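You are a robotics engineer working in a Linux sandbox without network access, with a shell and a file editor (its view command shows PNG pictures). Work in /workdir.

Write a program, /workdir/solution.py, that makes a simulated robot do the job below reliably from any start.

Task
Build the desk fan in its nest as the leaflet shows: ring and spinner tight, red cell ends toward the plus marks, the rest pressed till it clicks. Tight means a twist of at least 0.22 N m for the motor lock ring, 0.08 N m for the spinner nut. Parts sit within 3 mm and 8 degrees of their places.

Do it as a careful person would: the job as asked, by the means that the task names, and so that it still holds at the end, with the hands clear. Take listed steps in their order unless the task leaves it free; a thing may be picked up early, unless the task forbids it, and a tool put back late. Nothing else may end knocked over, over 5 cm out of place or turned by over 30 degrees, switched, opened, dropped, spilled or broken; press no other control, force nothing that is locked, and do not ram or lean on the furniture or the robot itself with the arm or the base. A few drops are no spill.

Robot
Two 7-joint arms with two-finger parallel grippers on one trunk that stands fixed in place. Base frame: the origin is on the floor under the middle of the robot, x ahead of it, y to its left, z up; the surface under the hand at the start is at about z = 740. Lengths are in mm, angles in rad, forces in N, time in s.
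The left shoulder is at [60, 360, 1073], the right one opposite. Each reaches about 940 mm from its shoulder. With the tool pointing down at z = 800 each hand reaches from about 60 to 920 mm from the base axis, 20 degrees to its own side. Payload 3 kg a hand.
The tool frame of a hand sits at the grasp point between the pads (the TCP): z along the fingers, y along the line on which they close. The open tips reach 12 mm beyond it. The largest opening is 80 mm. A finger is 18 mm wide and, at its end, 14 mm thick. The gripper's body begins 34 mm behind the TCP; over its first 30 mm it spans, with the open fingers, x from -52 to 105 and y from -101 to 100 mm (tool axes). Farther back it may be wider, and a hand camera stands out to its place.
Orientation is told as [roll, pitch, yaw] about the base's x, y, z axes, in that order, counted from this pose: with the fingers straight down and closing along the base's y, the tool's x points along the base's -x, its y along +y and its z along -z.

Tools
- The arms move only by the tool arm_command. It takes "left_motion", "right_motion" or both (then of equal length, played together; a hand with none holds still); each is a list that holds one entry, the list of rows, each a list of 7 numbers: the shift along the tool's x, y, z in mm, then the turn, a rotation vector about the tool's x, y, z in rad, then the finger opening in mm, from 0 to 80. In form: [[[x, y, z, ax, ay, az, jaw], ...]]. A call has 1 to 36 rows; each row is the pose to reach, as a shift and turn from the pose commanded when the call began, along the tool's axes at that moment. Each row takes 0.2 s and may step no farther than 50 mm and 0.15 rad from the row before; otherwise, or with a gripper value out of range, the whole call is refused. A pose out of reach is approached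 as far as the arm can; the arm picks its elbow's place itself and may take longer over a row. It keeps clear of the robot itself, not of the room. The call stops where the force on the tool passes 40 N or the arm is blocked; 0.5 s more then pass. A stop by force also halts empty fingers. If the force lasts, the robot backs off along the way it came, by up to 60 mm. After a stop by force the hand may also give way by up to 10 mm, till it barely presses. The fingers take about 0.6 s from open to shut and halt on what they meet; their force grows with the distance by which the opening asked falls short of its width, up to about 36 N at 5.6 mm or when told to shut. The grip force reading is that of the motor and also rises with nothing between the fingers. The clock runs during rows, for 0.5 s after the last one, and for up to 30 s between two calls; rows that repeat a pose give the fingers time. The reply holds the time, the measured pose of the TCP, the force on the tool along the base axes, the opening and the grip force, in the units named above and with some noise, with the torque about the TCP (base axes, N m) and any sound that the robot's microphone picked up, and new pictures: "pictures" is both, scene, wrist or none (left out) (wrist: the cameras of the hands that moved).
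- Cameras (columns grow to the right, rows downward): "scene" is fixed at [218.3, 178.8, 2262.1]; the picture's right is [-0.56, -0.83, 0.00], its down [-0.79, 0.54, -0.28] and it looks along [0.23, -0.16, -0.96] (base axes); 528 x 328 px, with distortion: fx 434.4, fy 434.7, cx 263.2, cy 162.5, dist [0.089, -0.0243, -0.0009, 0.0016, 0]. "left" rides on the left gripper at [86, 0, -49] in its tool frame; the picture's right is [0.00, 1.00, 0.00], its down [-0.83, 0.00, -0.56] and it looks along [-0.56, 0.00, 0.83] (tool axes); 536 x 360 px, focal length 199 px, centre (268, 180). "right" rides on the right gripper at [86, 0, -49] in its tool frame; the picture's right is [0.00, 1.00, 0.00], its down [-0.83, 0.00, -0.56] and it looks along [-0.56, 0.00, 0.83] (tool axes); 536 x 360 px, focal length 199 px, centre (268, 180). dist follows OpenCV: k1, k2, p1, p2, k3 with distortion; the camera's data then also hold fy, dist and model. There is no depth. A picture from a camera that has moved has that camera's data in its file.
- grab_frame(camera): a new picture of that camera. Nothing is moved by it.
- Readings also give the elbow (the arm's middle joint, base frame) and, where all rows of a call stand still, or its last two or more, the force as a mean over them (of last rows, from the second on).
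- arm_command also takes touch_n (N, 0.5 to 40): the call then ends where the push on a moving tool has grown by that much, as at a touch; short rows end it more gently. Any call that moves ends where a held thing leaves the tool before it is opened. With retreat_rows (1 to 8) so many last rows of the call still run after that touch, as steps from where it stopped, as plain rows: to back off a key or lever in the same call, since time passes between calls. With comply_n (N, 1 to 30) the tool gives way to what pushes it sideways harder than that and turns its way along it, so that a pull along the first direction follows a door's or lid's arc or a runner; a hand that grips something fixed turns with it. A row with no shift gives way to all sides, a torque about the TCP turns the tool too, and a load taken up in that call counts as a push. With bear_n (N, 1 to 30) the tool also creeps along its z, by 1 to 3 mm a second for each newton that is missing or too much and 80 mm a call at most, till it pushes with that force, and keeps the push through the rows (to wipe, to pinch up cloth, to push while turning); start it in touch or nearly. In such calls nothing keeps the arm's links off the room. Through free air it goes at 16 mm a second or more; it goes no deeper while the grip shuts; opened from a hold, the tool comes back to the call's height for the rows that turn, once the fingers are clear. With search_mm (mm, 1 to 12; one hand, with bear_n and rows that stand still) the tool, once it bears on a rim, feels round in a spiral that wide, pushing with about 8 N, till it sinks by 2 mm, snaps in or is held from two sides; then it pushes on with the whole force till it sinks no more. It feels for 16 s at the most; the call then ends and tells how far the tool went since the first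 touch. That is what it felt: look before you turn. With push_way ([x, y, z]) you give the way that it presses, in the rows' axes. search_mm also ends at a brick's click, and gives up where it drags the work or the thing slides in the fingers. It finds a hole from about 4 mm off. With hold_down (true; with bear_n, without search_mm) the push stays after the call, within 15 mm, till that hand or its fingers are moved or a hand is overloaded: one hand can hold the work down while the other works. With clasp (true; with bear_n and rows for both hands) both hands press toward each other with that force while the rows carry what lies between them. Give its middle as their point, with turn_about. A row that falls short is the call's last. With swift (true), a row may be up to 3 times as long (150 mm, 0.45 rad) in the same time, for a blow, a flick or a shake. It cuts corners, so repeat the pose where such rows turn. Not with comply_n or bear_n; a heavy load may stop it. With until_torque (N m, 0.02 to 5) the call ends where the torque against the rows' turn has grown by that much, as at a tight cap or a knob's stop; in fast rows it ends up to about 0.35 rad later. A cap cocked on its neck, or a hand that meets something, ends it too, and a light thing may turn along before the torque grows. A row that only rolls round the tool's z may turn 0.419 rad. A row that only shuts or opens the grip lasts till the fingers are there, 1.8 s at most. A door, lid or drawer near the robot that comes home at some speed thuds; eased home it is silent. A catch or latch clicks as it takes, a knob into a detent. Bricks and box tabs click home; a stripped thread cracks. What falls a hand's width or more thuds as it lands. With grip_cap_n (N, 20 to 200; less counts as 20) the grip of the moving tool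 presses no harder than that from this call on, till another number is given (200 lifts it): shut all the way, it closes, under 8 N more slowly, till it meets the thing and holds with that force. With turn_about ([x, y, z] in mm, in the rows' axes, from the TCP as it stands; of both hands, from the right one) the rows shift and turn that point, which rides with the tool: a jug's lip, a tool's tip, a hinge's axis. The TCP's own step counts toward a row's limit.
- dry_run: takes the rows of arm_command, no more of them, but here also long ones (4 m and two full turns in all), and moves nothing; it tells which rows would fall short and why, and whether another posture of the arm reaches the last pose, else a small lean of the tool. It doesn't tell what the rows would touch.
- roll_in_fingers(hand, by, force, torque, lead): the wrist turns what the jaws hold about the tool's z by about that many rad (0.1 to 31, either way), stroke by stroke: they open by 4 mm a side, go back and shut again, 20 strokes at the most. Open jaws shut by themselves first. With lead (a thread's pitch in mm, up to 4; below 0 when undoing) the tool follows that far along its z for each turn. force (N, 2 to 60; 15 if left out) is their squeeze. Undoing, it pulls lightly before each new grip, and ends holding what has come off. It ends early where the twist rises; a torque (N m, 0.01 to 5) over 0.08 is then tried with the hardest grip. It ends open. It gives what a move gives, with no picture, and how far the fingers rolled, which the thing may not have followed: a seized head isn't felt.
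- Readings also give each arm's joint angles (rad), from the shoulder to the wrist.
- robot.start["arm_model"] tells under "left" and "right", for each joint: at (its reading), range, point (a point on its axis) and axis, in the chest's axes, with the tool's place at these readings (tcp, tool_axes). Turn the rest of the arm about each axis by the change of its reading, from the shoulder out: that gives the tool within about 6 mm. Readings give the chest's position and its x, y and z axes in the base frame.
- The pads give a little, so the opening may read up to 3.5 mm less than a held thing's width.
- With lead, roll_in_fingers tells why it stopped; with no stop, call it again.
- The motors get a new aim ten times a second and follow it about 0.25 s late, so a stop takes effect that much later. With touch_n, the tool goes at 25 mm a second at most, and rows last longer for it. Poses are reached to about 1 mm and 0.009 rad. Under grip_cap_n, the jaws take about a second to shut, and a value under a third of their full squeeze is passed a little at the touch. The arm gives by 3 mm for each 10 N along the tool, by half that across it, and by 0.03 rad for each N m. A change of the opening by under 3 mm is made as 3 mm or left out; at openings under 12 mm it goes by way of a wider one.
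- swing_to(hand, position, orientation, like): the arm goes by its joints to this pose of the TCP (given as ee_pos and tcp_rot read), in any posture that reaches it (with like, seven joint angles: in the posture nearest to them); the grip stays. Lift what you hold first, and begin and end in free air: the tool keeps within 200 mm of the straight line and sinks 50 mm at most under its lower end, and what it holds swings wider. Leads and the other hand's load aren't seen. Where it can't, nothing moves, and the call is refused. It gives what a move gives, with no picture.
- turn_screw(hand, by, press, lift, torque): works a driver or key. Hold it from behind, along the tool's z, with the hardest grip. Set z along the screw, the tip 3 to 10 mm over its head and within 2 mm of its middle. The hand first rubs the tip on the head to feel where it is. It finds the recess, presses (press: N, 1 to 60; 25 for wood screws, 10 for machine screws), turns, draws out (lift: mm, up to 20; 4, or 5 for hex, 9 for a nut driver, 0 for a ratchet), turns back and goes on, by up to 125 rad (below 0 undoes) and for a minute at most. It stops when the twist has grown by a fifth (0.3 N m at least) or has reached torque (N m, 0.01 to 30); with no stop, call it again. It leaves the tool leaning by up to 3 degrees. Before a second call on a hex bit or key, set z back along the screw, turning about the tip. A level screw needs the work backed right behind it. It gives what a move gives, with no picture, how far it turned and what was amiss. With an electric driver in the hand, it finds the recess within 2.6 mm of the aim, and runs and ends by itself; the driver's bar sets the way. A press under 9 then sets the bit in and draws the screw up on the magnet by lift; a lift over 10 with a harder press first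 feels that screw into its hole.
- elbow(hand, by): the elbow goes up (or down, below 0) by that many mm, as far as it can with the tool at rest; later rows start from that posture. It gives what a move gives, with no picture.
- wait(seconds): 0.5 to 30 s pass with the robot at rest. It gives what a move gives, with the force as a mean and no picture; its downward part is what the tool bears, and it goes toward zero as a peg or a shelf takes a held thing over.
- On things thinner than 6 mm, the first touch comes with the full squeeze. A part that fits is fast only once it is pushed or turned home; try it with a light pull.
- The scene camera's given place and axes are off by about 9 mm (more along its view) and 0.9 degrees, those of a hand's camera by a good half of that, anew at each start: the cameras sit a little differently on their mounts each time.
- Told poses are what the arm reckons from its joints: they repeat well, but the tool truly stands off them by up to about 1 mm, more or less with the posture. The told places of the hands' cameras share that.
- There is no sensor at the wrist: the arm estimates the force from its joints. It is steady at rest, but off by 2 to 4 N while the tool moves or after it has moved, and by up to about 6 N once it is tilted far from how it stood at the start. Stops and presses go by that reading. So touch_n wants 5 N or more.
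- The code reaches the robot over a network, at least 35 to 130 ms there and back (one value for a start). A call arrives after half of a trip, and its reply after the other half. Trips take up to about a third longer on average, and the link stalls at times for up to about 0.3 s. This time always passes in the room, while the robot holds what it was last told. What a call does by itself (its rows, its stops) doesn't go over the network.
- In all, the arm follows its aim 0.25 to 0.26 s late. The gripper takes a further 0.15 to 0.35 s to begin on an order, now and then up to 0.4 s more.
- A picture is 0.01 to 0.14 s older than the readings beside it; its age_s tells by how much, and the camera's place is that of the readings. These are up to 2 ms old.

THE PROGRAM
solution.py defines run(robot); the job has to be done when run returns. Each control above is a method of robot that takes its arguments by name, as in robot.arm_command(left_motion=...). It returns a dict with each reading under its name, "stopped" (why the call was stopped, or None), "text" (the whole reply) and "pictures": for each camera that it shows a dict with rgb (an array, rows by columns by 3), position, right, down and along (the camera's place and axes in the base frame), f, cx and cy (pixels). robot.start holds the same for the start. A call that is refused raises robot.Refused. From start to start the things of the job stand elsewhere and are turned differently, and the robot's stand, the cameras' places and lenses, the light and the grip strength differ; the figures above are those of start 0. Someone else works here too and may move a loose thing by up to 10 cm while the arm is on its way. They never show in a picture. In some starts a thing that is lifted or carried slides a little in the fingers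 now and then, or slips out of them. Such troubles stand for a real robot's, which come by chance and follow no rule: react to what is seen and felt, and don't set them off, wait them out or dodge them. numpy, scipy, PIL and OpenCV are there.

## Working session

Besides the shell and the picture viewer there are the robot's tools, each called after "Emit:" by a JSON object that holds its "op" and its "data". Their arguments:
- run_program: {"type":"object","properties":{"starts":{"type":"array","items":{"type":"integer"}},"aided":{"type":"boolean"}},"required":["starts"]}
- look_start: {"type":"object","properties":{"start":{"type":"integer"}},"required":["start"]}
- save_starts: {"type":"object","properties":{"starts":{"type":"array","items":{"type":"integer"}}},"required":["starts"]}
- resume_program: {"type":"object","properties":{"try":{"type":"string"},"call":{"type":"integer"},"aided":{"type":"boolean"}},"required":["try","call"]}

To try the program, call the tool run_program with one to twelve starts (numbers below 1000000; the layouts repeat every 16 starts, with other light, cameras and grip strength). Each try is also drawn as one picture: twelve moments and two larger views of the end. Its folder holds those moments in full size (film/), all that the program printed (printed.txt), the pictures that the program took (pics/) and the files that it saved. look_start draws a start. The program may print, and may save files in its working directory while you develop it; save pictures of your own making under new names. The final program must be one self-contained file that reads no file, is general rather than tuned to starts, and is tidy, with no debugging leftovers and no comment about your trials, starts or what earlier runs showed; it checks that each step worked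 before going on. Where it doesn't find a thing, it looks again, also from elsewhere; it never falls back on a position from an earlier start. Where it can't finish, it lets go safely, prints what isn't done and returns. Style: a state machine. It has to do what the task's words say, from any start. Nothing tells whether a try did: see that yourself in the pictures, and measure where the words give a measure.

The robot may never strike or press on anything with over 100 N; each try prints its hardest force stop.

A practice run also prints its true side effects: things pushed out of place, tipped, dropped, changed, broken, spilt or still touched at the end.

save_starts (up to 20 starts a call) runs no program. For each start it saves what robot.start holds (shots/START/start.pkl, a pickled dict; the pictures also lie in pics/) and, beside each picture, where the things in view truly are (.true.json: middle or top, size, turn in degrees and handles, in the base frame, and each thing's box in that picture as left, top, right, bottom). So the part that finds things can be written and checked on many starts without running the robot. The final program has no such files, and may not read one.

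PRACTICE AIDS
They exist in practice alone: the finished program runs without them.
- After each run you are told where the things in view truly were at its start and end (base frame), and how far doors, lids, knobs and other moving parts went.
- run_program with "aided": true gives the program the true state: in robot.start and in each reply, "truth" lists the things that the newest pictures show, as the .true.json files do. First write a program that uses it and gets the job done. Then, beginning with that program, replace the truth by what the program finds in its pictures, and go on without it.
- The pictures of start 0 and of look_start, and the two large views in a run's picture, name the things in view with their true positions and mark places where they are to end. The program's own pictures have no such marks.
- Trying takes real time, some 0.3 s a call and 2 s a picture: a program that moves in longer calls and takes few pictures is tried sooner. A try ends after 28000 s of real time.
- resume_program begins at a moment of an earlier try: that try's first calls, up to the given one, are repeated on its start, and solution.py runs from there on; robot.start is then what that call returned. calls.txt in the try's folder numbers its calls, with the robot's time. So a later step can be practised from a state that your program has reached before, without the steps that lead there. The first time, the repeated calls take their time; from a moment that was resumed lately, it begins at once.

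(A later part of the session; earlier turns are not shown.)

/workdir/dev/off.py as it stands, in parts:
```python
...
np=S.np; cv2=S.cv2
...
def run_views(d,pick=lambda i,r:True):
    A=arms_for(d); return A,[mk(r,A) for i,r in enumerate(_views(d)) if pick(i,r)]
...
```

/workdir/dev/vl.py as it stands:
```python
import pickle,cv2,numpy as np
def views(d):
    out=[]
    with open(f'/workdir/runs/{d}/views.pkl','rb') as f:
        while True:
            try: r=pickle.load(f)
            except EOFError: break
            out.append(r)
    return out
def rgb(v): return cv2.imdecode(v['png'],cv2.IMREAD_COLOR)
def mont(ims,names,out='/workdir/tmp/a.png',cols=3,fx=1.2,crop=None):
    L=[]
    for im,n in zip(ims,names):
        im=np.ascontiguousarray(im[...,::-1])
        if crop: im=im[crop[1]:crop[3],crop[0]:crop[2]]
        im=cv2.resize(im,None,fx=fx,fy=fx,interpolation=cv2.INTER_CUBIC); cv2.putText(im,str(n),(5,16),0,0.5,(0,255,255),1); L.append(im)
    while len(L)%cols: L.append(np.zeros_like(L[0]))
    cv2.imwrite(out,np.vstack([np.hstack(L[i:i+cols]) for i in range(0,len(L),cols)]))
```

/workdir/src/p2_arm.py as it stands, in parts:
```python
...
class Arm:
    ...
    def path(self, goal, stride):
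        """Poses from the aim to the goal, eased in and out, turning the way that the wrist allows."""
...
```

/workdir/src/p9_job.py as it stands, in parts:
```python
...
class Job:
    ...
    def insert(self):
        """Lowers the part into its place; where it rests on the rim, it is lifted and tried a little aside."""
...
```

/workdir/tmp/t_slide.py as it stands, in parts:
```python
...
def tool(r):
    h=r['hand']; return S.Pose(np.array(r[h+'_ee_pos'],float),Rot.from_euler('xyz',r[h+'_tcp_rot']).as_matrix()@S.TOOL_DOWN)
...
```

Emit:
{"op": "run_program", "data": {"starts": [0,1,2,3,4,5], "aided": true}}

```text
start 0: the program ran to its end; ended at 2730 s after 977 calls; force stops 0; side effects: none; picture: runs/037_start0/film.png
truly, at the start (base frame, mm): fan motor middle [481.0, -200.0, 769.0], turned -37.0 degrees; fan propeller middle [781.0, -308.0, 750.0], turned -28.0 degrees; front guard middle [743.0, 258.0, 763.0], turned -1.0 degrees; speed board middle [515.0, -441.0, 756.0], turned -13.0 degrees; motor lock ring middle [473.0, 69.0, 750.0], turned 131.0 degrees; spinner nut middle [549.0, -358.0, 747.0], turned 152.0 degrees; centre cap middle [477.0, 180.0, 745.0], turned -65.0 degrees; retaining cap middle [511.0, -25.0, 746.0], turned -92.0 degrees; retaining cap middle [586.0, 197.0, 746.0], turned 98.0 degrees; retaining cap middle [637.0, -156.0, 746.0], turned -41.0 degrees; retaining cap middle [569.0, 269.0, 746.0], turned -85.0 degrees; battery cell middle [685.0, -174.0, 749.0], turned -89.0 degrees; battery cell middle [452.0, -63.0, 749.0], turned -47.0 degrees; foot cover middle [628.0, 484.0, 750.0], turned -102.0 degrees; speed knob middle [625.0, 307.0, 748.0], turned -134.0 degrees; desk fan body middle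 [648.0, 30.0, 773.0], turned -90.0 degrees
truly, at the end (base frame, mm): fan propeller middle [686.0, 31.0, 788.0], turned 0.0 degrees; front guard middle [685.0, 30.0, 809.0], turned 0.0 degrees; speed board middle [515.0, -441.0, 756.0], turned -13.0 degrees; motor lock ring middle [684.0, 30.0, 766.0], turned 138.0 degrees; spinner nut middle [684.0, 30.0, 806.0], turned -178.0 degrees; centre cap middle [603.0, 77.0, 751.0], turned -172.0 degrees; retaining cap middle [623.0, 92.0, 797.0], turned -154.0 degrees; retaining cap middle [746.0, 92.0, 797.0], turned 99.0 degrees; retaining cap middle [746.0, -31.0, 797.0], turned -41.0 degrees; retaining cap middle [623.0, -31.0, 797.0], turned -117.0 degrees; battery cell middle [685.0, -174.0, 749.0], turned -89.0 degrees; battery cell middle [452.0, -63.0, 749.0], turned -47.0 degrees; foot cover middle [628.0, 484.0, 750.0], turned -102.0 degrees; speed knob middle [625.0, 307.0, 748.0], turned -134.0 degrees; desk fan cell holder middle [615.0, -315.0, 745.0], turned -90.0 degrees
(test drop) motor lock ring [-178.   33.   79.]
motor lock ring: dropped for the test
(test drop) front guard [ 41. 160.  85.]
front guard: dropped for the test
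(stray found)
(test drop) centre cap [-82.  59. 104.]
centre cap: dropped for the test
centre cap: it is nowhere to be seen
centre cap: it is nowhere to be seen
centre cap: it is nowhere to be seen
centre cap: it is nowhere to be seen
centre cap: it is nowhere to be seen
centre cap: it is nowhere to be seen
Not done: centre cap, battery cell, battery cell, speed board, foot cover, speed knob
clock 2730.2 calls 977

start 1: the program ran to its end; ended at 824 s after 326 calls; force stops 0; side effects: none; picture: runs/037_start1/film.png
truly, at the start (base frame, mm): fan motor middle [772.0, 66.0, 769.0], turned -24.0 degrees; fan propeller middle [690.0, -89.0, 750.0], turned -167.0 degrees; front guard middle [715.0, 393.0, 763.0], turned 18.0 degrees; speed board middle [465.0, -181.0, 756.0], turned -74.0 degrees; motor lock ring middle [811.0, -125.0, 750.0], turned -109.0 degrees; spinner nut middle [518.0, -119.0, 747.0], turned -62.0 degrees; centre cap middle [543.0, 615.0, 745.0], turned -66.0 degrees; retaining cap middle [568.0, 463.0, 746.0], turned 109.0 degrees; retaining cap middle [421.0, 207.0, 746.0], turned -1.0 degrees; retaining cap middle [495.0, 424.0, 746.0], turned -135.0 degrees; retaining cap middle [421.0, 13.0, 746.0], turned 161.0 degrees; battery cell middle [652.0, -275.0, 749.0], turned -104.0 degrees; battery cell middle [525.0, -26.0, 749.0], turned -19.0 degrees; foot cover middle [477.0, 527.0, 750.0], turned -174.0 degrees; speed knob middle [409.0, 373.0, 748.0], turned 116.0 degrees; desk fan body middle [598.0, 130.0, 773.0], turned -90.0 degrees
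truly, at the end (base frame, mm): fan propeller middle [633.0, 129.0, 788.0], turned -152.0 degrees; front guard middle [715.0, 393.0, 763.0], turned 18.0 degrees; speed board middle [465.0, -181.0, 756.0], turned -74.0 degrees; motor lock ring middle [635.0, 130.0, 766.0], turned -100.0 degrees; spinner nut middle [591.0, -169.0, 753.0], turned 81.0 degrees; centre cap middle [543.0, 615.0, 745.0], turned -66.0 degrees; retaining cap middle [568.0, 463.0, 746.0], turned 109.0 degrees; retaining cap middle [421.0, 207.0, 746.0], turned -1.0 degrees; retaining cap middle [495.0, 424.0, 746.0], turned -135.0 degrees; battery cell middle [652.0, -275.0, 749.0], turned -104.0 degrees; battery cell middle [525.0, -26.0, 749.0], turned -19.0 degrees; foot cover middle [477.0, 527.0, 750.0], turned -174.0 degrees; speed knob middle [409.0, 373.0, 748.0], turned 116.0 degrees
(test drop) spinner nut [-38. -77.  79.]
spinner nut: dropped for the test
spinner nut: no hand can take it
spinner nut: no hand can take it
spinner nut: no hand can take it
spinner nut: no hand can take it
spinner nut: no hand can take it
spinner nut: no hand can take it
Not done: spinner nut, front guard, retaining cap, retaining cap, retaining cap, retaining cap, centre cap, battery cell, battery cell, speed board, foot cover, speed knob
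clock 824.3 calls 326

start 2: the program ran to its end; ended at 2295 s after 714 calls; force stops 0; side effects: none; picture: runs/037_start2/film.png
truly, at the start (base frame, mm): fan motor middle [493.0, -249.0, 769.0], turned -58.0 degrees; fan propeller middle [731.0, -146.0, 750.0], turned -19.0 degrees; front guard middle [638.0, 311.0, 763.0], turned -83.0 degrees; speed board middle [759.0, -305.0, 756.0], turned -28.0 degrees; motor lock ring middle [498.0, -128.0, 750.0], turned 37.0 degrees; spinner nut middle [420.0, -102.0, 747.0], turned 152.0 degrees; centre cap middle [418.0, 392.0, 745.0], turned 155.0 degrees; retaining cap middle [748.0, 294.0, 746.0], turned 164.0 degrees; retaining cap middle [619.0, -89.0, 746.0], turned 26.0 degrees; retaining cap middle [518.0, 231.0, 746.0], turned -104.0 degrees; battery cell middle [483.0, -394.0, 749.0], turned -30.0 degrees; battery cell middle [439.0, -299.0, 749.0], turned -82.0 degrees; foot cover middle [632.0, 519.0, 750.0], turned -111.0 degrees; speed knob middle [512.0, 284.0, 748.0], turned -72.0 degrees; desk fan body middle [598.0, 80.0, 773.0], turned -90.0 degrees; desk fan cell holder middle [565.0, -265.0, 745.0], turned -90.0 degrees
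truly, at the end (base frame, mm): fan propeller middle [638.0, 79.0, 788.0], turned -5.0 degrees; front guard middle [635.0, 78.0, 809.0], turned -90.0 degrees; speed board middle [759.0, -305.0, 756.0], turned -28.0 degrees; motor lock ring middle [635.0, 79.0, 766.0], turned 33.0 degrees; spinner nut middle [635.0, 78.0, 806.0], turned -177.0 degrees; centre cap middle [418.0, 392.0, 745.0], turned 155.0 degrees; retaining cap middle [574.0, 140.0, 797.0], turned 155.0 degrees; retaining cap middle [679.0, -7.0, 752.0], turned 26.0 degrees; retaining cap middle [696.0, 17.0, 797.0], turned -149.0 degrees; battery cell middle [483.0, -394.0, 749.0], turned -30.0 degrees; battery cell middle [439.0, -299.0, 749.0], turned -82.0 degrees; foot cover middle [632.0, 519.0, 750.0], turned -111.0 degrees; speed knob middle [512.0, 284.0, 748.0], turned -72.0 degrees
(test drop) retaining cap [ 44. -86.  84.]
retaining cap: dropped for the test
retaining cap: it is nowhere to be seen
retaining cap: it is nowhere to be seen
retaining cap: it is nowhere to be seen
retaining cap: it is nowhere to be seen
retaining cap: it is nowhere to be seen
retaining cap: it is nowhere to be seen
retaining cap: it is nowhere to be seen
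Not done: retaining cap, centre cap, battery cell, battery cell, speed board, foot cover, speed knob
clock 2294.5 calls 714

start 3: the program ran to its end; ended at 742 s after 272 calls; force stops 0; side effects: none; picture: runs/037_start3/film.png
truly, at the start (base frame, mm): fan motor middle [584.0, -191.0, 769.0], turned 47.0 degrees; fan propeller middle [853.0, -239.0, 750.0], turned -10.0 degrees; front guard middle [781.0, 219.0, 763.0], turned 85.0 degrees; speed board middle [892.0, -356.0, 756.0], turned 59.0 degrees; motor lock ring middle [505.0, -222.0, 750.0], turned 90.0 degrees; spinner nut middle [734.0, -416.0, 747.0], turned -26.0 degrees; centre cap middle [589.0, 182.0, 745.0], turned 112.0 degrees; retaining cap middle [651.0, 209.0, 746.0], turned -37.0 degrees; retaining cap middle [855.0, 99.0, 746.0], turned 172.0 degrees; retaining cap middle [513.0, 172.0, 746.0], turned -36.0 degrees; retaining cap middle [509.0, 25.0, 746.0], turned -150.0 degrees; battery cell middle [522.0, -132.0, 749.0], turned 61.0 degrees; battery cell middle [604.0, -290.0, 749.0], turned -92.0 degrees; foot cover middle [757.0, 446.0, 750.0], turned -73.0 degrees; speed knob middle [544.0, 235.0, 748.0], turned 44.0 degrees; desk fan cell holder middle [665.0, -365.0, 745.0], turned -90.0 degrees
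truly, at the end (base frame, mm): fan motor middle [735.0, -20.0, 778.0], turned 90.0 degrees; fan propeller middle [737.0, -18.0, 788.0], turned 20.0 degrees; front guard middle [781.0, 219.0, 763.0], turned 85.0 degrees; speed board middle [892.0, -356.0, 756.0], turned 59.0 degrees; motor lock ring middle [735.0, -20.0, 766.0], turned 82.0 degrees; spinner nut middle [734.0, -71.0, 762.0], turned -87.0 degrees; centre cap middle [589.0, 182.0, 745.0], turned 112.0 degrees; retaining cap middle [651.0, 209.0, 746.0], turned -37.0 degrees; retaining cap middle [855.0, 99.0, 746.0], turned 172.0 degrees; retaining cap middle [513.0, 172.0, 746.0], turned -36.0 degrees; retaining cap middle [509.0, 25.0, 746.0], turned -150.0 degrees; battery cell middle [522.0, -132.0, 749.0], turned 61.0 degrees; battery cell middle [604.0, -290.0, 749.0], turned -92.0 degrees; foot cover middle [757.0, 446.0, 750.0], turned -73.0 degrees; speed knob middle [544.0, 235.0, 748.0], turned 44.0 degrees; desk fan cell holder middle [665.0, -365.0, 745.0], turned -90.0 degrees
(test drop) spinner nut [ -2. -56.  79.]
spinner nut: dropped for the test
spinner nut: it is nowhere to be seen
spinner nut: it is nowhere to be seen
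spinner nut: it is nowhere to be seen
spinner nut: it is nowhere to be seen
spinner nut: it is nowhere to be seen
spinner nut: it is nowhere to be seen
Not done: spinner nut, front guard, retaining cap, retaining cap, retaining cap, retaining cap, centre cap, battery cell, battery cell, speed board, foot cover, speed knob
clock 742.0 calls 272

start 4: the program ran to its end; ended at 2582 s after 1061 calls; force stops 0; side effects: none; picture: runs/037_start4/film.png
truly, at the start (base frame, mm): fan motor middle [465.0, -244.0, 769.0], turned 104.0 degrees; fan propeller middle [655.0, -250.0, 750.0], turned -90.0 degrees; front guard middle [566.0, 212.0, 763.0], turned -82.0 degrees; speed board middle [778.0, -325.0, 756.0], turned 37.0 degrees; motor lock ring middle [592.0, -461.0, 750.0], turned -83.0 degrees; spinner nut middle [378.0, -336.0, 747.0], turned 53.0 degrees; centre cap middle [439.0, 225.0, 745.0], turned -46.0 degrees; retaining cap middle [350.0, 38.0, 746.0], turned 111.0 degrees; retaining cap middle [389.0, -167.0, 746.0], turned -139.0 degrees; retaining cap middle [357.0, 92.0, 746.0], turned 72.0 degrees; retaining cap middle [685.0, 326.0, 746.0], turned 17.0 degrees; battery cell middle [746.0, -164.0, 749.0], turned -97.0 degrees; battery cell middle [426.0, -464.0, 749.0], turned -115.0 degrees; foot cover middle [505.0, 411.0, 750.0], turned 155.0 degrees; speed knob middle [352.0, 149.0, 748.0], turned 42.0 degrees; desk fan cell holder middle [515.0, -365.0, 745.0], turned -90.0 degrees
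truly, at the end (base frame, mm): fan propeller middle [588.0, -22.0, 788.0], turned -30.0 degrees; front guard middle [585.0, -20.0, 809.0], turned -90.0 degrees; motor lock ring middle [585.0, -20.0, 766.0], turned -70.0 degrees; centre cap middle [585.0, -20.0, 832.0], turned -62.0 degrees; retaining cap middle [524.0, 42.0, 797.0], turned 122.0 degrees; retaining cap middle [647.0, -82.0, 797.0], turned -139.0 degrees; retaining cap middle [524.0, -81.0, 797.0], turned 72.0 degrees; retaining cap middle [647.0, 41.0, 797.0], turned -13.0 degrees; foot cover middle [461.0, -20.0, 766.0], turned 90.0 degrees; speed knob middle [462.0, -20.0, 784.0], turned 13.0 degrees; desk fan cell holder middle [515.0, -365.0, 745.0], turned -90.0 degrees
(test drop) fan propeller [  8. -23.  79.]
fan propeller: dropped for the test
(stray found)
(test drop) front guard [-9. 99. 85.]
front guard: dropped for the test
(stray found)
(test drop) retaining cap [ -75. -107.   88.]
retaining cap: dropped for the test
retaining cap: it lies on the nest, where no hand can take it
retaining cap: it lies on the nest, where no hand can take it
(stray found)
retaining cap: it is not where it was seen
(test drop) speed knob [-146.   34.   64.]
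speed knob: dropped for the test
(stray found)
The fan is built.
clock 2582.3 calls 1061

start 5: the program ran to its end; ended at 1355 s after 486 calls; force stops 0; side effects: df guard on the floor; picture: runs/037_start5/film.png
truly, at the start (base frame, mm): fan motor middle [515.0, 29.0, 769.0], turned -4.0 degrees; fan propeller middle [801.0, -154.0, 750.0], turned 125.0 degrees; front guard middle [836.0, 306.0, 763.0], turned -85.0 degrees; speed board middle [820.0, -291.0, 756.0], turned 60.0 degrees; motor lock ring middle [673.0, -139.0, 750.0], turned -178.0 degrees; spinner nut middle [544.0, -278.0, 747.0], turned 86.0 degrees; centre cap middle [683.0, 542.0, 745.0], turned 8.0 degrees; retaining cap middle [639.0, 229.0, 746.0], turned -26.0 degrees; retaining cap middle [604.0, 390.0, 746.0], turned 151.0 degrees; retaining cap middle [542.0, 370.0, 746.0], turned 46.0 degrees; retaining cap middle [507.0, 235.0, 746.0], turned 8.0 degrees; battery cell middle [545.0, -201.0, 749.0], turned -72.0 degrees; battery cell middle [745.0, -396.0, 749.0], turned 112.0 degrees; foot cover middle [687.0, 446.0, 750.0], turned 3.0 degrees; speed knob middle [681.0, 327.0, 748.0], turned -133.0 degrees; desk fan cell holder middle [665.0, -265.0, 745.0], turned -90.0 degrees
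truly, at the end (base frame, mm): fan propeller middle [733.0, 81.0, 788.0], turned 141.0 degrees; motor lock ring middle [735.0, 79.0, 766.0], turned -175.0 degrees; spinner nut middle [735.0, 79.0, 806.0], turned 103.0 degrees; centre cap middle [683.0, 542.0, 745.0], turned 8.0 degrees; retaining cap middle [639.0, 229.0, 746.0], turned -26.0 degrees; retaining cap middle [604.0, 390.0, 746.0], turned 151.0 degrees; retaining cap middle [542.0, 370.0, 746.0], turned 46.0 degrees; retaining cap middle [507.0, 235.0, 746.0], turned 8.0 degrees; battery cell middle [545.0, -201.0, 749.0], turned -72.0 degrees; battery cell middle [745.0, -396.0, 749.0], turned 112.0 degrees; foot cover middle [687.0, 446.0, 750.0], turned 3.0 degrees; speed knob middle [681.0, 327.0, 748.0], turned -133.0 degrees
(test drop) motor lock ring [-31. -64.  79.]
motor lock ring: dropped for the test
(stray found)
(test drop) front guard [10. 22. 85.]
front guard: dropped for the test
(stray found)
front guard: the fingers met something on their way down
front guard: it is nowhere to be seen
front guard: it is nowhere to be seen
front guard: it is nowhere to be seen
front guard: it is nowhere to be seen
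front guard: it is nowhere to be seen
Not done: front guard, retaining cap, retaining cap, retaining cap, retaining cap, centre cap, battery cell, battery cell, speed board, foot cover, speed knob
clock 1355.3 calls 486
```

```bash
cd /workdir && cp tmp/clean_034.py solution.py; for s in 0 1 2 3 4 5; do echo "== $s"; grep -E "^# (DROP|stray|SETBACK)" runs/037_start$s/trace.txt | cut -c1-230 | head -32; done
```

```text
== 0
# DROP motor lock ring [-178.   33.   79.]
# DROP front guard [ 41. 160.  85.]
# stray 6 (0, [38.0, 153.0, 27.0], 2, np.float32(0.71)) truth [([39.0, 153.0, 27.0], 3)] cpu 1
# stray 12 (0, [38.0, 153.0, 27.0], 2, np.float32(0.76)) truth [([39.0, 153.0, 27.0], 3)] cpu 2
# strayplan left [722. 184. 788.] 42 58.0 lean 2 -> [810. 420. 740.] cost 1.8
# DROP centre cap [-82.  59. 104.]
# stray 6 (0, [-114.0, -50.0, 24.0], 15, np.float64(0.39)) truth [([-81.0, 46.0, 11.0], 0)] cpu 8
# stray 12 (2, [-91.0, -0.0, 36.0], 13, np.float64(0.38)) truth [([-81.0, 46.0, 11.0], 0)] cpu 13
# stray 18 (0, [-123.0, -54.0, 9.0], 16, np.float64(0.36)) truth [([-81.0, 46.0, 11.0], 0)] cpu 21
# stray 24 (2, [-92.0, 0.0, 35.0], 9, np.float64(0.38)) truth [([-81.0, 46.0, 11.0], 0)] cpu 25
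# SETBACK choose it is nowhere to be seen
# stray 6 (2, [-90.0, 1.0, 52.0], 3, np.float64(0.38)) truth [([-81.0, 46.0, 11.0], 0)] cpu 7
# stray 12 (0, [-122.0, -53.0, 10.0], 16, np.float64(0.37)) truth [([-81.0, 46.0, 11.0], 0)] cpu 12
# stray 18 (2, [-92.0, 0.0, 34.0], 5, np.float64(0.38)) truth [([-81.0, 46.0, 11.0], 0)] cpu 17
# stray 24 (0, [-122.0, -54.0, 9.0], 18, np.float64(0.38)) truth [([-81.0, 46.0, 11.0], 0)] cpu 21
# SETBACK choose it is nowhere to be seen
# stray 6 (2, [-115.0, 66.0, 18.0], 2, np.float64(0.38)) truth [([-81.0, 46.0, 11.0], 0)] cpu 7
# stray 12 (0, [-121.0, -50.0, 15.0], 12, np.float64(0.36)) truth [([-81.0, 46.0, 11.0], 0)] cpu 13
# stray 18 (2, [-91.0, 1.0, 34.0], 13, np.float64(0.4)) truth [([-81.0, 46.0, 11.0], 0)] cpu 18
# stray 24 (2, [-92.0, 1.0, 35.0], 15, np.float64(0.37)) truth [([-81.0, 46.0, 11.0], 0)] cpu 21
# SETBACK choose it is nowhere to be seen
# stray 6 (0, [-114.0, 64.0, 21.0], 7, np.float64(0.38)) truth [([-81.0, 46.0, 11.0], 0)] cpu 7
# stray 12 (2, [-93.0, 1.0, 39.0], 28, np.float64(0.34)) truth [([-81.0, 46.0, 11.0], 0)] cpu 11
# stray 18 (0, [-121.0, -52.0, 11.0], 14, np.float64(0.34)) truth [([-81.0, 46.0, 11.0], 0)] cpu 17
# stray 24 (2, [-91.0, 1.0, 35.0], 17, np.float64(0.37)) truth [([-81.0, 46.0, 11.0], 0)] cpu 21
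# SETBACK choose it is nowhere to be seen
# stray 6 (0, [-114.0, 65.0, 21.0], 3, np.float64(0.38)) truth [([-81.0, 46.0, 11.0], 0)] cpu 8
# stray 12 (0, [-121.0, -51.0, 13.0], 9, np.float64(0.36)) truth [([-81.0, 46.0, 11.0], 0)] cpu 14
# stray 18 (2, [-90.0, 0.0, 34.0], 12, np.float64(0.42)) truth [([-81.0, 46.0, 11.0], 0)] cpu 15
# stray 24 (2, [-92.0, 1.0, 35.0], 15, np.float64(0.36)) truth [([-81.0, 46.0, 11.0], 0)] cpu 22
# SETBACK choose it is nowhere to be seen
# stray 6 (2, [-115.0, 66.0, 17.0], 5, np.float64(0.38)) truth [([-81.0, 46.0, 11.0], 0)] cpu 8
== 1
# DROP spinner nut [-38. -77.  79.]
# SETBACK choose no hand can take it
# SETBACK choose no hand can take it
# SETBACK choose no hand can take it
# SETBACK choose no hand can take it
# SETBACK choose no hand can take it
# SETBACK choose no hand can take it
== 2
# DROP retaining cap [ 44. -86.  84.]
# stray 6 (0, [-96.0, -70.0, 8.0], 3, np.float64(0.31)) truth [([-179.0, 238.0, 6.0], 0), ([61.0, 63.0, 57.0], 0), ([44.0, -85.0, 12.0], 0), ([-118.0, 152.0, 6.0], 0)] cpu 14
# stray 12 None truth [([-179.0, 238.0, 6.0], 0), ([61.0, 63.0, 57.0], 0), ([44.0, -85.0, 12.0], 0), ([-118.0, 152.0, 6.0], 0)] cpu 15
# SETBACK choose it is nowhere to be seen
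# stray 6 (1, [-96.0, -70.0, 7.0], 5, np.float32(0.39)) truth [([-61.0, 62.0, 57.0], 0), ([62.0, 63.0, 57.0], 0), ([45.0, -85.0, 12.0], 0), ([62.0, -60.0, 57.0], 0)] cpu 14
# stray 12 (1, [-94.0, -70.0, 10.0], 17, np.float32(0.3)) truth [([-61.0, 62.0, 57.0], 0), ([45.0, -85.0, 12.0], 0), ([62.0, -60.0, 57.0], 0)] cpu 20
# stray 18 None truth [([-61.0, 62.0, 57.0], 0), ([45.0, -85.0, 12.0], 0), ([62.0, -60.0, 57.0], 0)] cpu 24
# SETBACK choose it is nowhere to be seen
# stray 6 (1, [-96.0, -70.0, 8.0], 3, np.float32(0.39)) truth [([-61.0, 62.0, 57.0], 0), ([62.0, 63.0, 57.0], 0), ([45.0, -85.0, 12.0], 0), ([62.0, -60.0, 57.0], 0)] cpu 19
# stray 12 (1, [-94.0, -70.0, 10.0], 15, np.float32(0.31)) truth [([-61.0, 62.0, 57.0], 0), ([62.0, 63.0, 57.0], 0), ([45.0, -85.0, 12.0], 0), ([62.0, -60.0, 57.0], 0)] cpu 23
# stray 18 (1, [-123.0, -104.0, 10.0], 32, np.float64(0.31)) truth [([-61.0, 62.0, 57.0], 0), ([62.0, 63.0, 57.0], 0), ([45.0, -85.0, 12.0], 0), ([62.0, -60.0, 57.0], 0)] cpu 32
# stray 24 None truth [([-61.0, 62.0, 57.0], 0), ([45.0, -85.0, 12.0], 0)] cpu 30
# SETBACK choose it is nowhere to be seen
# stray 6 (1, [-156.0, 70.0, 8.0], 20, np.float32(0.37)) truth [([-61.0, 62.0, 57.0], 0), ([62.0, 63.0, 57.0], 0), ([45.0, -85.0, 12.0], 0), ([62.0, -60.0, 57.0], 0)] cpu 18
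# stray 12 (1, [-152.0, 70.0, 9.0], 6, np.float32(0.37)) truth [([-61.0, 62.0, 57.0], 0), ([62.0, 63.0, 57.0], 0)] cpu 16
# stray 18 (1, [-152.0, 70.0, 9.0], 6, np.float32(0.37)) truth [([-61.0, 62.0, 57.0], 0), ([62.0, 63.0, 57.0], 0)] cpu 22
# stray 24 (1, [-152.0, 70.0, 9.0], 3, np.float32(0.36)) truth [([-61.0, 62.0, 57.0], 0), ([62.0, 63.0, 57.0], 0)] cpu 22
# SETBACK choose it is nowhere to be seen
# stray 6 (1, [-96.0, -70.0, 8.0], 2, np.float64(0.4)) truth [([-61.0, 62.0, 57.0], 0), ([62.0, 63.0, 57.0], 0), ([45.0, -85.0, 12.0], 0), ([62.0, -60.0, 57.0], 0)] cpu 19
# stray 12 None truth [([-61.0, 62.0, 57.0], 0), ([62.0, 63.0, 57.0], 0), ([45.0, -85.0, 12.0], 0), ([62.0, -60.0, 57.0], 0)] cpu 21
# SETBACK choose it is nowhere to be seen
# stray 6 (1, [-156.0, 70.0, 8.0], 19, np.float32(0.35)) truth [([-61.0, 62.0, 57.0], 0), ([62.0, 63.0, 57.0], 0), ([45.0, -85.0, 12.0], 0), ([62.0, -60.0, 57.0], 0)] cpu 17
# stray 12 (1, [-152.0, 70.0, 9.0], 6, np.float32(0.39)) truth [([-61.0, 62.0, 57.0], 0), ([62.0, 63.0, 57.0], 0)] cpu 17
# stray 18 (1, [-152.0, 70.0, 9.0], 3, np.float32(0.37)) truth [([-61.0, 62.0, 57.0], 0), ([62.0, 63.0, 57.0], 0)] cpu 19
# stray 24 (1, [-152.0, 70.0, 9.0], 2, np.float32(0.36)) truth [([-61.0, 62.0, 57.0], 0), ([62.0, 63.0, 57.0], 0)] cpu 25
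# SETBACK choose it is nowhere to be seen
# stray 6 (1, [-96.0, -69.0, 8.0], 4, np.float32(0.31)) truth [([-61.0, 62.0, 57.0], 0), ([62.0, 63.0, 57.0], 0), ([45.0, -85.0, 12.0], 0), ([62.0, -60.0, 57.0], 0)] cpu 18
# stray 12 (1, [-123.0, -103.0, 11.0], 26, np.float64(0.31)) truth [([-61.0, 62.0, 57.0], 0), ([62.0, 63.0, 57.0], 0), ([45.0, -85.0, 12.0], 0), ([62.0, -60.0, 57.0], 0)] cpu 25
# stray 18 None truth [([-61.0, 62.0, 57.0], 0), ([45.0, -85.0, 12.0], 0)] cpu 21
# SETBACK choose it is nowhere to be seen
== 3
# DROP spinner nut [ -2. -56.  79.]
# stray 6 None truth [([-2.0, -51.0, 22.0], 90)] cpu 0
# SETBACK choose it is nowhere to be seen
# stray 6 None truth [([-2.0, -51.0, 22.0], 90)] cpu 0
# SETBACK choose it is nowhere to be seen
# stray 6 None truth [([-2.0, -51.0, 22.0], 90)] cpu 0
# SETBACK choose it is nowhere to be seen
# stray 6 None truth [([-2.0, -51.0, 22.0], 90)] cpu 0
# SETBACK choose it is nowhere to be seen
# stray 6 None truth [([-2.0, -51.0, 22.0], 90)] cpu 0
# SETBACK choose it is nowhere to be seen
# stray 6 None truth [([-2.0, -51.0, 22.0], 90)] cpu 0
# SETBACK choose it is nowhere to be seen
== 4
# DROP fan propeller [  8. -23.  79.]
# stray 6 (0, [12.0, -28.0, 67.0], 16, np.float64(0.68)) truth [([12.0, -31.0, 67.0], 17)] cpu 1
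# stray 12 (0, [12.0, -28.0, 67.0], 15, np.float64(0.68)) truth [([12.0, -31.0, 67.0], 17)] cpu 1
# strayplan right [599. -51. 824.] 32 48.0 lean 15 -> [ 670. -480.  740.] cost 1.6
# DROP front guard [-9. 99. 85.]
# stray 6 (0, [-14.0, 94.0, 53.0], 23, np.float32(0.86)) truth [([-15.0, 93.0, 53.0], 24)] cpu 1
# stray 12 (0, [-15.0, 94.0, 53.0], 23, np.float32(0.85)) truth [([-15.0, 93.0, 53.0], 24)] cpu 2
# strayplan left [569.  82. 812.] 42 58.0 lean 23 -> [810. 480. 740.] cost 1.8
# DROP retaining cap [ -75. -107.   88.]
# stray 6 (0, [-75.0, -112.0, 12.0], 10, np.float64(0.8)) truth [([-236.0, 56.0, 6.0], 0), ([-75.0, -113.0, 12.0], 0), ([-229.0, 110.0, 6.0], 0), ([61.0, 61.0, 57.0], 0)] cpu 12
# stray 12 (2, [-74.0, -113.0, 11.0], 3, np.float32(0.67)) truth [([-236.0, 56.0, 6.0], 0), ([-75.0, -113.0, 12.0], 0), ([-229.0, 110.0, 6.0], 0), ([61.0, 61.0, 57.0], 0)] cpu 13
# SETBACK search it lies on the nest, where no hand can take it
# stray 6 (0, [-75.0, -113.0, 11.0], 12, np.float64(0.79)) truth [([-236.0, 56.0, 6.0], 0), ([-75.0, -113.0, 12.0], 0), ([-229.0, 110.0, 6.0], 0), ([61.0, 61.0, 57.0], 0)] cpu 15
# stray 12 (2, [-74.0, -113.0, 11.0], 2, np.float32(0.68)) truth [([-236.0, 56.0, 6.0], 0), ([-75.0, -113.0, 12.0], 0), ([-229.0, 110.0, 6.0], 0), ([61.0, 61.0, 57.0], 0)] cpu 15
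# SETBACK search it lies on the nest, where no hand can take it
# stray 6 (1, [-74.0, -113.0, 11.0], 3, np.float32(0.83)) truth [([-236.0, 56.0, 6.0], 0), ([-75.0, -113.0, 12.0], 0), ([-229.0, 110.0, 6.0], 0), ([61.0, 61.0, 57.0], 0)] cpu 16
# stray 12 (2, [-74.0, -113.0, 11.0], 1, np.float32(0.68)) truth [([-236.0, 56.0, 6.0], 0), ([-75.0, -113.0, 12.0], 0), ([-229.0, 110.0, 6.0], 0), ([61.0, 61.0, 57.0], 0)] cpu 13
# strayplan left [ 510. -132.  760.] 16.0 32.0 lean 14 -> [ 430. -240.  740.] cost 12.5
# SETBACK approach it is not where it was seen
# DROP speed knob [-146.   34.   64.]
# stray 6 (0, [-149.0, 34.0, 44.0], 30, np.float64(0.72)) truth [([-148.0, 33.0, 44.0], 0)] cpu 2
# stray 12 (2, [-147.0, 34.0, 42.0], 4, np.float32(0.66)) truth [([-148.0, 33.0, 44.0], 0)] cpu 4
# strayplan left [439.  15. 790.] 23.6 39.6 lean 4 -> [430. 200. 740.] cost 11.3
== 5
# DROP motor lock ring [-31. -64.  79.]
# stray 6 (0, [-30.0, -64.0, 55.0], 3, np.float64(0.86)) truth [([-31.0, -64.0, 56.0], 0)] cpu 1
# stray 12 (0, [-30.0, -64.0, 54.0], 1, np.float64(0.85)) truth [([-31.0, -64.0, 56.0], 0)] cpu 3
# strayplan right [706.  14. 802.] 52.5 68.5 lean 1 -> [ 630. -140.  740.] cost 5.4
# DROP front guard [10. 22. 85.]
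# stray 6 (0, [9.0, 22.0, 71.0], 1, np.float32(0.83)) truth [([8.0, 22.0, 70.0], 1)] cpu 3
# stray 12 (0, [9.0, 22.0, 71.0], 1, np.float32(0.81)) truth [([8.0, 22.0, 70.0], 1)] cpu 6
# strayplan left [744. 101. 832.] 42 58.0 lean 1 -> [510. 660. 740.] cost 2.1
# SETBACK pick the fingers met something on their way down
# stray 6 None truth [([-630.0, 556.0, -717.0], 0)] cpu 0
# SETBACK choose it is nowhere to be seen
# stray 6 None truth [([-630.0, 556.0, -717.0], 0)] cpu 0
# SETBACK choose it is nowhere to be seen
# stray 6 None truth [([-630.0, 556.0, -717.0], 0)] cpu 0
# SETBACK choose it is nowhere to be seen
# stray 6 None truth [([-630.0, 556.0, -717.0], 0)] cpu 0
# SETBACK choose it is nowhere to be seen
# stray 6 None truth [([-630.0, 556.0, -717.0], 0)] cpu 0
# SETBACK choose it is nowhere to be seen
```

```bash
cd /workdir && grep -n -A40 "strayplan left \[744" runs/037_start5/trace.txt | cut -c1-330 | head -24; echo; grep -E "^# survey" runs/037_start1/trace.txt | tail -3 | cut -c1-600
```

```text
375:# strayplan left [744. 101. 832.] 42 58.0 lean 1 -> [510. 660. 740.] cost 2.1
376-344 pick:front_guard l t=988.0 n=1  p=[743.7, 101.3, 851.6] r=[-0.014, -0.007, 0.482] F=[1.2, 0.8, -0.2] Tz=0.03 w=58.0 q3=-0.534 
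377-345 pick:front_guard l t=989.6 n=5 {'touch_n': 12} p=[744.3, 101.9, 836.2] r=[-0.014, -0.009, 0.482] F=[1.7, 0.9, 1.7] Tz=0.11 w=58.0 q3=-0.522 
378-346 pick:front_guard l t=990.3 n=1 {'touch_n': 12} p=[744.1, 101.4, 832.0] r=[-0.021, -0.007, 0.49] F=[0.3, 1.8, 1.0] Tz=0.2 w=58.0 q3=-0.517 
379-347 pick:front_guard l t=991.9 n=3  p=[743.7, 101.5, 832.3] r=[-0.021, -0.007, 0.49] F=[-0.3, 1.7, 1.3] Tz=-0.05 w=40.4 q3=-0.517 
380-348 carry:front_guard l t=992.8 n=2  p=[743.4, 101.2, 870.4] r=[-0.019, -0.007, 0.49] F=[0.6, 0.9, -0.5] Tz=0.0 w=40.4 q3=-0.536 H=85.9 
381-349 carry:front_guard l t=997.4 n=20  p=[509.1, 660.3, 871.4] r=[-0.005, -0.002, 0.492] F=[0.8, -1.0, 0.3] Tz=0.07 w=40.4 q3=-0.785 H=86.9 
382-350 set_down:front_guard l t=999.3 n=7  p=[510.1, 660.0, 797.8] r=[-0.005, 0.0, 0.492] F=[-0.4, -0.8, 0.2] Tz=0.14 w=40.4 q3=-0.634 H=13.3 
383-351 set_down:front_guard l t=1001.9 n=9 {'touch_n': 6} p=[510.1, 660.0, 784.9] r=[-0.003, -0.004, 0.492] F=[0.7, 1.1, 2.3] Tz=0.19 w=40.4 q3=-0.602 H=0.4 stopped in row 9 (left hand): the force on the tool changed by as much as was asked; the commanded pose now lies on the row's line, as far along as the tool got
384-352 set_down:front_guard l t=1003.4 n=3  p=[510.1, 660.0, 784.9] r=[-0.003, -0.004, 0.494] F=[1.0, 1.3, 2.1] Tz=0.19 w=58.4 q3=-0.602 
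385-353 set_down:front_guard l t=1005.1 n=5  p=[509.7, 659.5, 815.0] r=[-0.005, -0.004, 0.494] F=[0.5, 0.8, -0.7] Tz=0.05 w=58.4 q3=-0.665 
386-354 recover:front_guard l t=1006.5 n=3  p=[509.7, 659.4, 815.1] r=[-0.005, -0.004, 0.494] F=[0.6, 0.6, -0.7] Tz=0.05 w=66.4 q3=-0.665 
387-355 recover:front_guard l t=1008.2 n=5  p=[509.8, 659.9, 930.0] r=[-0.003, -0.004, 0.494] F=[-1.1, 1.3, -0.1] Tz=0.03 w=66.4 q3=-0.895 
388-356 recover:front_guard l t=1010.1 n=7  p=[400.4, 560.9, 1049.8] r=[0.0, 0.0, -0.003] F=[1.3, -0.2, 0.2] Tz=0.08 w=80.0 q3=-0.759 
389-357 recover:front_guard l t=1011.5 n=0  p=[400.2, 559.6, 1050.1] r=[0.004, -0.003, -0.004] F=[0.5, 0.8, 1.3] Tz=0.05 w=80.0 q3=-0.394 
390-358 survey:front_guard l t=1014.6 n=12 {'pictures': 'wrist'} p=[478.2, 189.6, 1031.6] r=[-0.001, 0.3, 0.005] F=[-0.1, 1.2, 0.3] Tz=-0.04 w=80.0 q3=0.103 
391-359 survey:front_guard l t=1016.8 n=8 {'pictures': 'wrist'} p=[676.8, 188.6, 1029.4] r=[0.0, 0.303, -0.003] F=[-1.3, 0.0, -0.6] Tz=0.09 w=80.0 q3=0.065 
392-360 survey:front_guard l t=1019.3 n=10 {'pictures': 'wrist'} p=[676.9, 468.5, 1028.7] r=[-0.002, 0.303, -0.003] F=[0.1, -0.4, -1.2] Tz=0.09 w=80.0 q3=-0.082 
393-361 survey:front_guard l t=1021.5 n=8 {'pictures': 'wrist'} p=[476.2, 468.7, 1029.1] r=[-0.002, 0.303, -0.003] F=[2.2, 0.7, -0.9] Tz=0.19 w=80.0 q3=-0.113 
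394-362 survey:front_guard l t=1023.0 n=5  p=[399.8, 560.3, 1049.2] r=[0.0, -0.004, -0.004] F=[0.3, -0.9, 2.0] Tz=0.05 w=80.0 q3=-0.283 
395-363 survey:front_guard r t=1026.6 n=15 {'pictures': 'wrist'} p=[477.5, -49.9, 1030.2] r=[0.0, 0.306, -0.002] F=[-0.5, -0.7, 1.3] Tz=0.08 w=80.0 q3=0.6 
396-364 survey:front_guard r t=1028.7 n=8 {'pictures': 'wrist'} p=[677.3, -51.0, 1029.1] r=[0.0, 0.306, -0.002] F=[-1.9, 0.0, 2.0] Tz=0.03 w=80.0 q3=0.494 
397-365 survey:front_guard r t=1031.3 n=10 {'pictures': 'wrist'} p=[676.9, -331.6, 1029.4] r=[0.0, 0.304, -0.002] F=[-0.9, 0.6, 0.8] Tz=0.0 w=80.0 q3=0.419 
398-366 survey:front_guard r t=1033.5 n=8 {'pictures': 'wrist'} p=[476.8, -330.9, 1029.8] r=[0.005, 0.297, 0.0] F=[0.0, 0.3, 1.3] Tz=-0.11 w=80.0 q3=0.412 

# survey [(' guard', 0, 716, 393, 4.32), (' cover', 0, 478, 526, 1.49), (' board', 0, 463, -183, 1.55), ('y cell', 0, 650, -277, 1.13), ('y cell', 0, 525, -27, 0.9), ('d knob', 0, 409, 373, 0.66), ('holder', 0, 563, -217, 0.63), ('ng cap', 0, 421, 12, 0.62), ('ng cap', 0, 496, 423, 0.61), ('er nut', 0, 594, -169, 0.61), ('ng cap', 0, 569, 463, 0.6), ('ng cap', 0, 420, 204, 0.53), ('re cap', 0, 544, 615, 0.49), ('y cell', 0, 698, 325, 0.45), ('ng cap', 0, 1069, -247, 0.42), ('ng cap', 0, 1069, -100, 0.28)] cpu 8.1
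# survey [(' guard', 0, 716, 393, 5.12), (' cover', 0, 477, 526, 1.5), (' board', 0, 463, -182, 1.71), ('y cell', 0, 650, -277, 1.13), ('y cell', 0, 524, -27, 1.0), ('ng cap', 0, 421, 206, 0.66), ('holder', 0, 564, -216, 0.64), ('er nut', 1, 590, -170, 0.63), ('ng cap', 0, 496, 424, 0.62), ('ng cap', 0, 569, 463, 0.62), ('d knob', 0, 409, 372, 0.58), ('re cap', 0, 543, 615, 0.57), ('ng cap', 0, 420, 13, 0.37), ('y cell', 0, 666, 342, 0.34)] cpu 7.3
# survey [(' guard', 0, 716, 393, 4.54), (' cover', 0, 477, 526, 1.5), (' board', 0, 463, -182, 1.37), ('y cell', 0, 524, -27, 1.15), ('y cell', 0, 651, -277, 1.03), ('ng cap', 0, 420, 11, 0.68), ('ng cap', 0, 496, 423, 0.65), ('ng cap', 0, 422, 206, 0.65), ('d knob', 0, 409, 373, 0.64), ('holder', 0, 564, -216, 0.61), ('ng cap', 0, 569, 463, 0.61), ('er nut', 0, 593, -171, 0.58), ('re cap', 0, 543, 615, 0.49)] cpu 7.7
```

View /workdir/runs/037_start5/film.png

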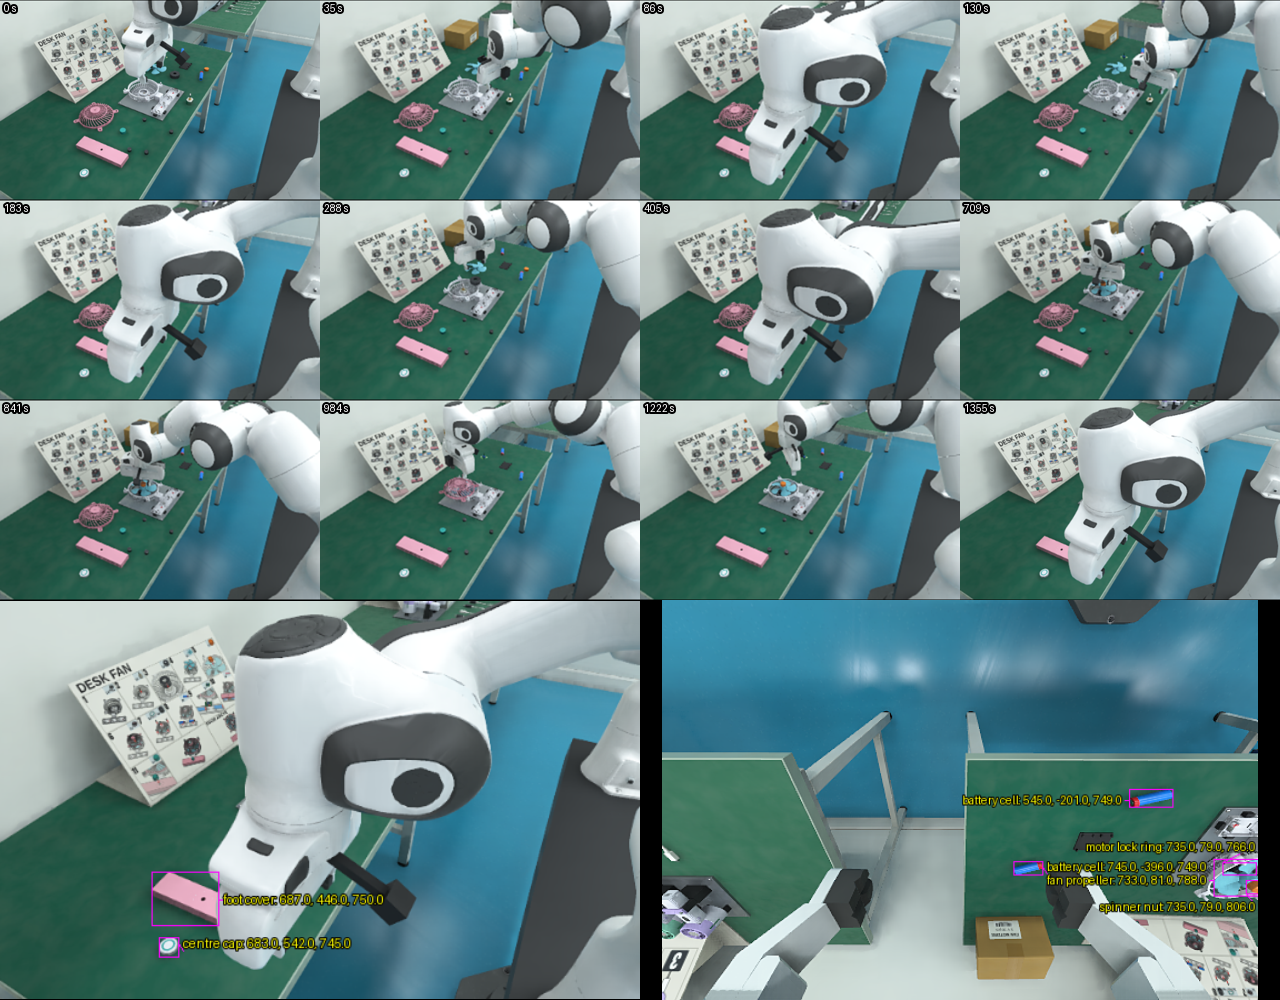

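```bash
cd /workdir && sed -n '399,412p' runs/037_start5/trace.txt | cut -c1-420; cat > tmp/v.py <<'EOF'
import sys; sys.path.insert(0,'/workdir/dev')
from off import *
d=sys.argv[1]; lo,hi=int(sys.argv[2]),int(sys.argv[3])
A,V=run_views(d,lambda i,r:lo<=r['ncall']<=hi)
V=V[:12]
mont([v.rgb.astype(np.uint8) for v in V],[f'{v.rec["ncall"]} {v.tag} {np.round(v.tool.pos)}' for v in V],'tmp/a.png',cols=3,fx=float(sys.argv[4]) if len(sys.argv)>4 else 1.0)
EOF
python3 tmp/v.py 037_start5 360 380
```

```text
# survey [(' cover', 0, 687, 445, 1.5), (' guard', 0, 520, 650, 0.63), ('y cell', 0, 744, -397, 1.28), ('y cell', 0, 545, -202, 1.11), ('d knob', 0, 681, 326, 0.75), ('holder', 0, 664, -267, 0.68), ('ng cap', 0, 507, 233, 0.61), ('ng cap', 0, 542, 369, 0.59), ('ng cap', 0, 604, 389, 0.57), ('ng cap', 0, 639, 227, 0.55), ('re cap', 0, 683, 542, 0.5), (' board', 0, 819, -293, 0.5)] cpu 6.1
367 choose:front_guard r t=1041.6 n=8  p=[399.4, -560.5, 1049.8] r=[0.005, -0.004, 0.004] F=[-0.7, 1.7, 0.8] Tz=0.13 w=80.0 q3=0.051 
# plan 0 left final [520. 651. 784.] 42 58.0 yaw 0.41 pitch 0.00 -> [736.  79. 786.] yaw -1.31 cost 0.4 cpu 0.1
368 approach:front_guard l t=1043.8 n=8  p=[574.1, 675.5, 888.6] r=[0.0, 0.007, 0.414] F=[-1.0, -0.5, 0.3] Tz=-0.07 w=80.0 q3=-0.3 
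369 approach:front_guard l t=1044.9 n=3 {'pictures': 'wrist'} p=[574.6, 675.0, 827.6] r=[0.0, 0.002, 0.412] F=[-0.3, 0.8, 1.3] Tz=0.04 w=80.0 q3=-0.262 
370 approach:front_guard l t=1046.1 n=3 {'pictures': 'wrist'} p=[520.0, 650.1, 817.7] r=[0.0, 0.0, 0.414] F=[2.3, 0.6, 0.5] Tz=-0.03 w=80.0 q3=-0.265 
# plan 0 left final [518. 653. 784.] 42 58.0 yaw 0.14 pitch 0.00 -> [736.  79. 786.] yaw -1.31 cost 0.3 cpu 0.1
371 approach:front_guard l t=1049.1 n=3 {'pictures': 'wrist'} p=[577.7, 661.6, 828.1] r=[0.0, 0.002, 0.15] F=[-1.2, 0.0, -0.2] Tz=0.15 w=80.0 q3=-0.208 
372 approach:front_guard l t=1051.0 n=3 {'pictures': 'wrist'} p=[517.4, 652.9, 817.1] r=[0.0, 0.002, 0.141] F=[1.1, 0.0, 0.6] Tz=0.16 w=80.0 q3=-0.211 
# plan 0 left final [518. 655. 784.] 42 58.0 yaw 0.37 pitch 0.00 -> [736.  79. 786.] yaw -1.31 cost 0.4 cpu 0.1
373 approach:front_guard l t=1054.1 n=3 {'pictures': 'wrist'} p=[573.5, 676.9, 827.2] r=[0.002, -0.005, 0.374] F=[0.8, 0.8, 1.1] Tz=0.04 w=80.0 q3=-0.246 
374 approach:front_guard l t=1055.2 n=3 {'pictures': 'wrist'} p=[517.6, 654.9, 817.8] r=[0.0, 0.002, 0.374] F=[1.3, -0.5, 0.4] Tz=0.09 w=80.0 q3=-0.251 
375 pick:front_guard l t=1057.5 n=1  p=[516.6, 656.7, 804.2] r=[0.0, 0.002, 0.332] F=[0.7, 1.2, 2.1] Tz=0.07 w=58.0 q3=-0.232 
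376 pick:front_guard l t=1059.3 n=6 {'touch_n': 12} p=[517.3, 657.0, 789.6] r=[-0.002, 0.0, 0.332] F=[2.4, -2.1, 3.9] Tz=-0.09 w=58.0 q3=-0.216 
```

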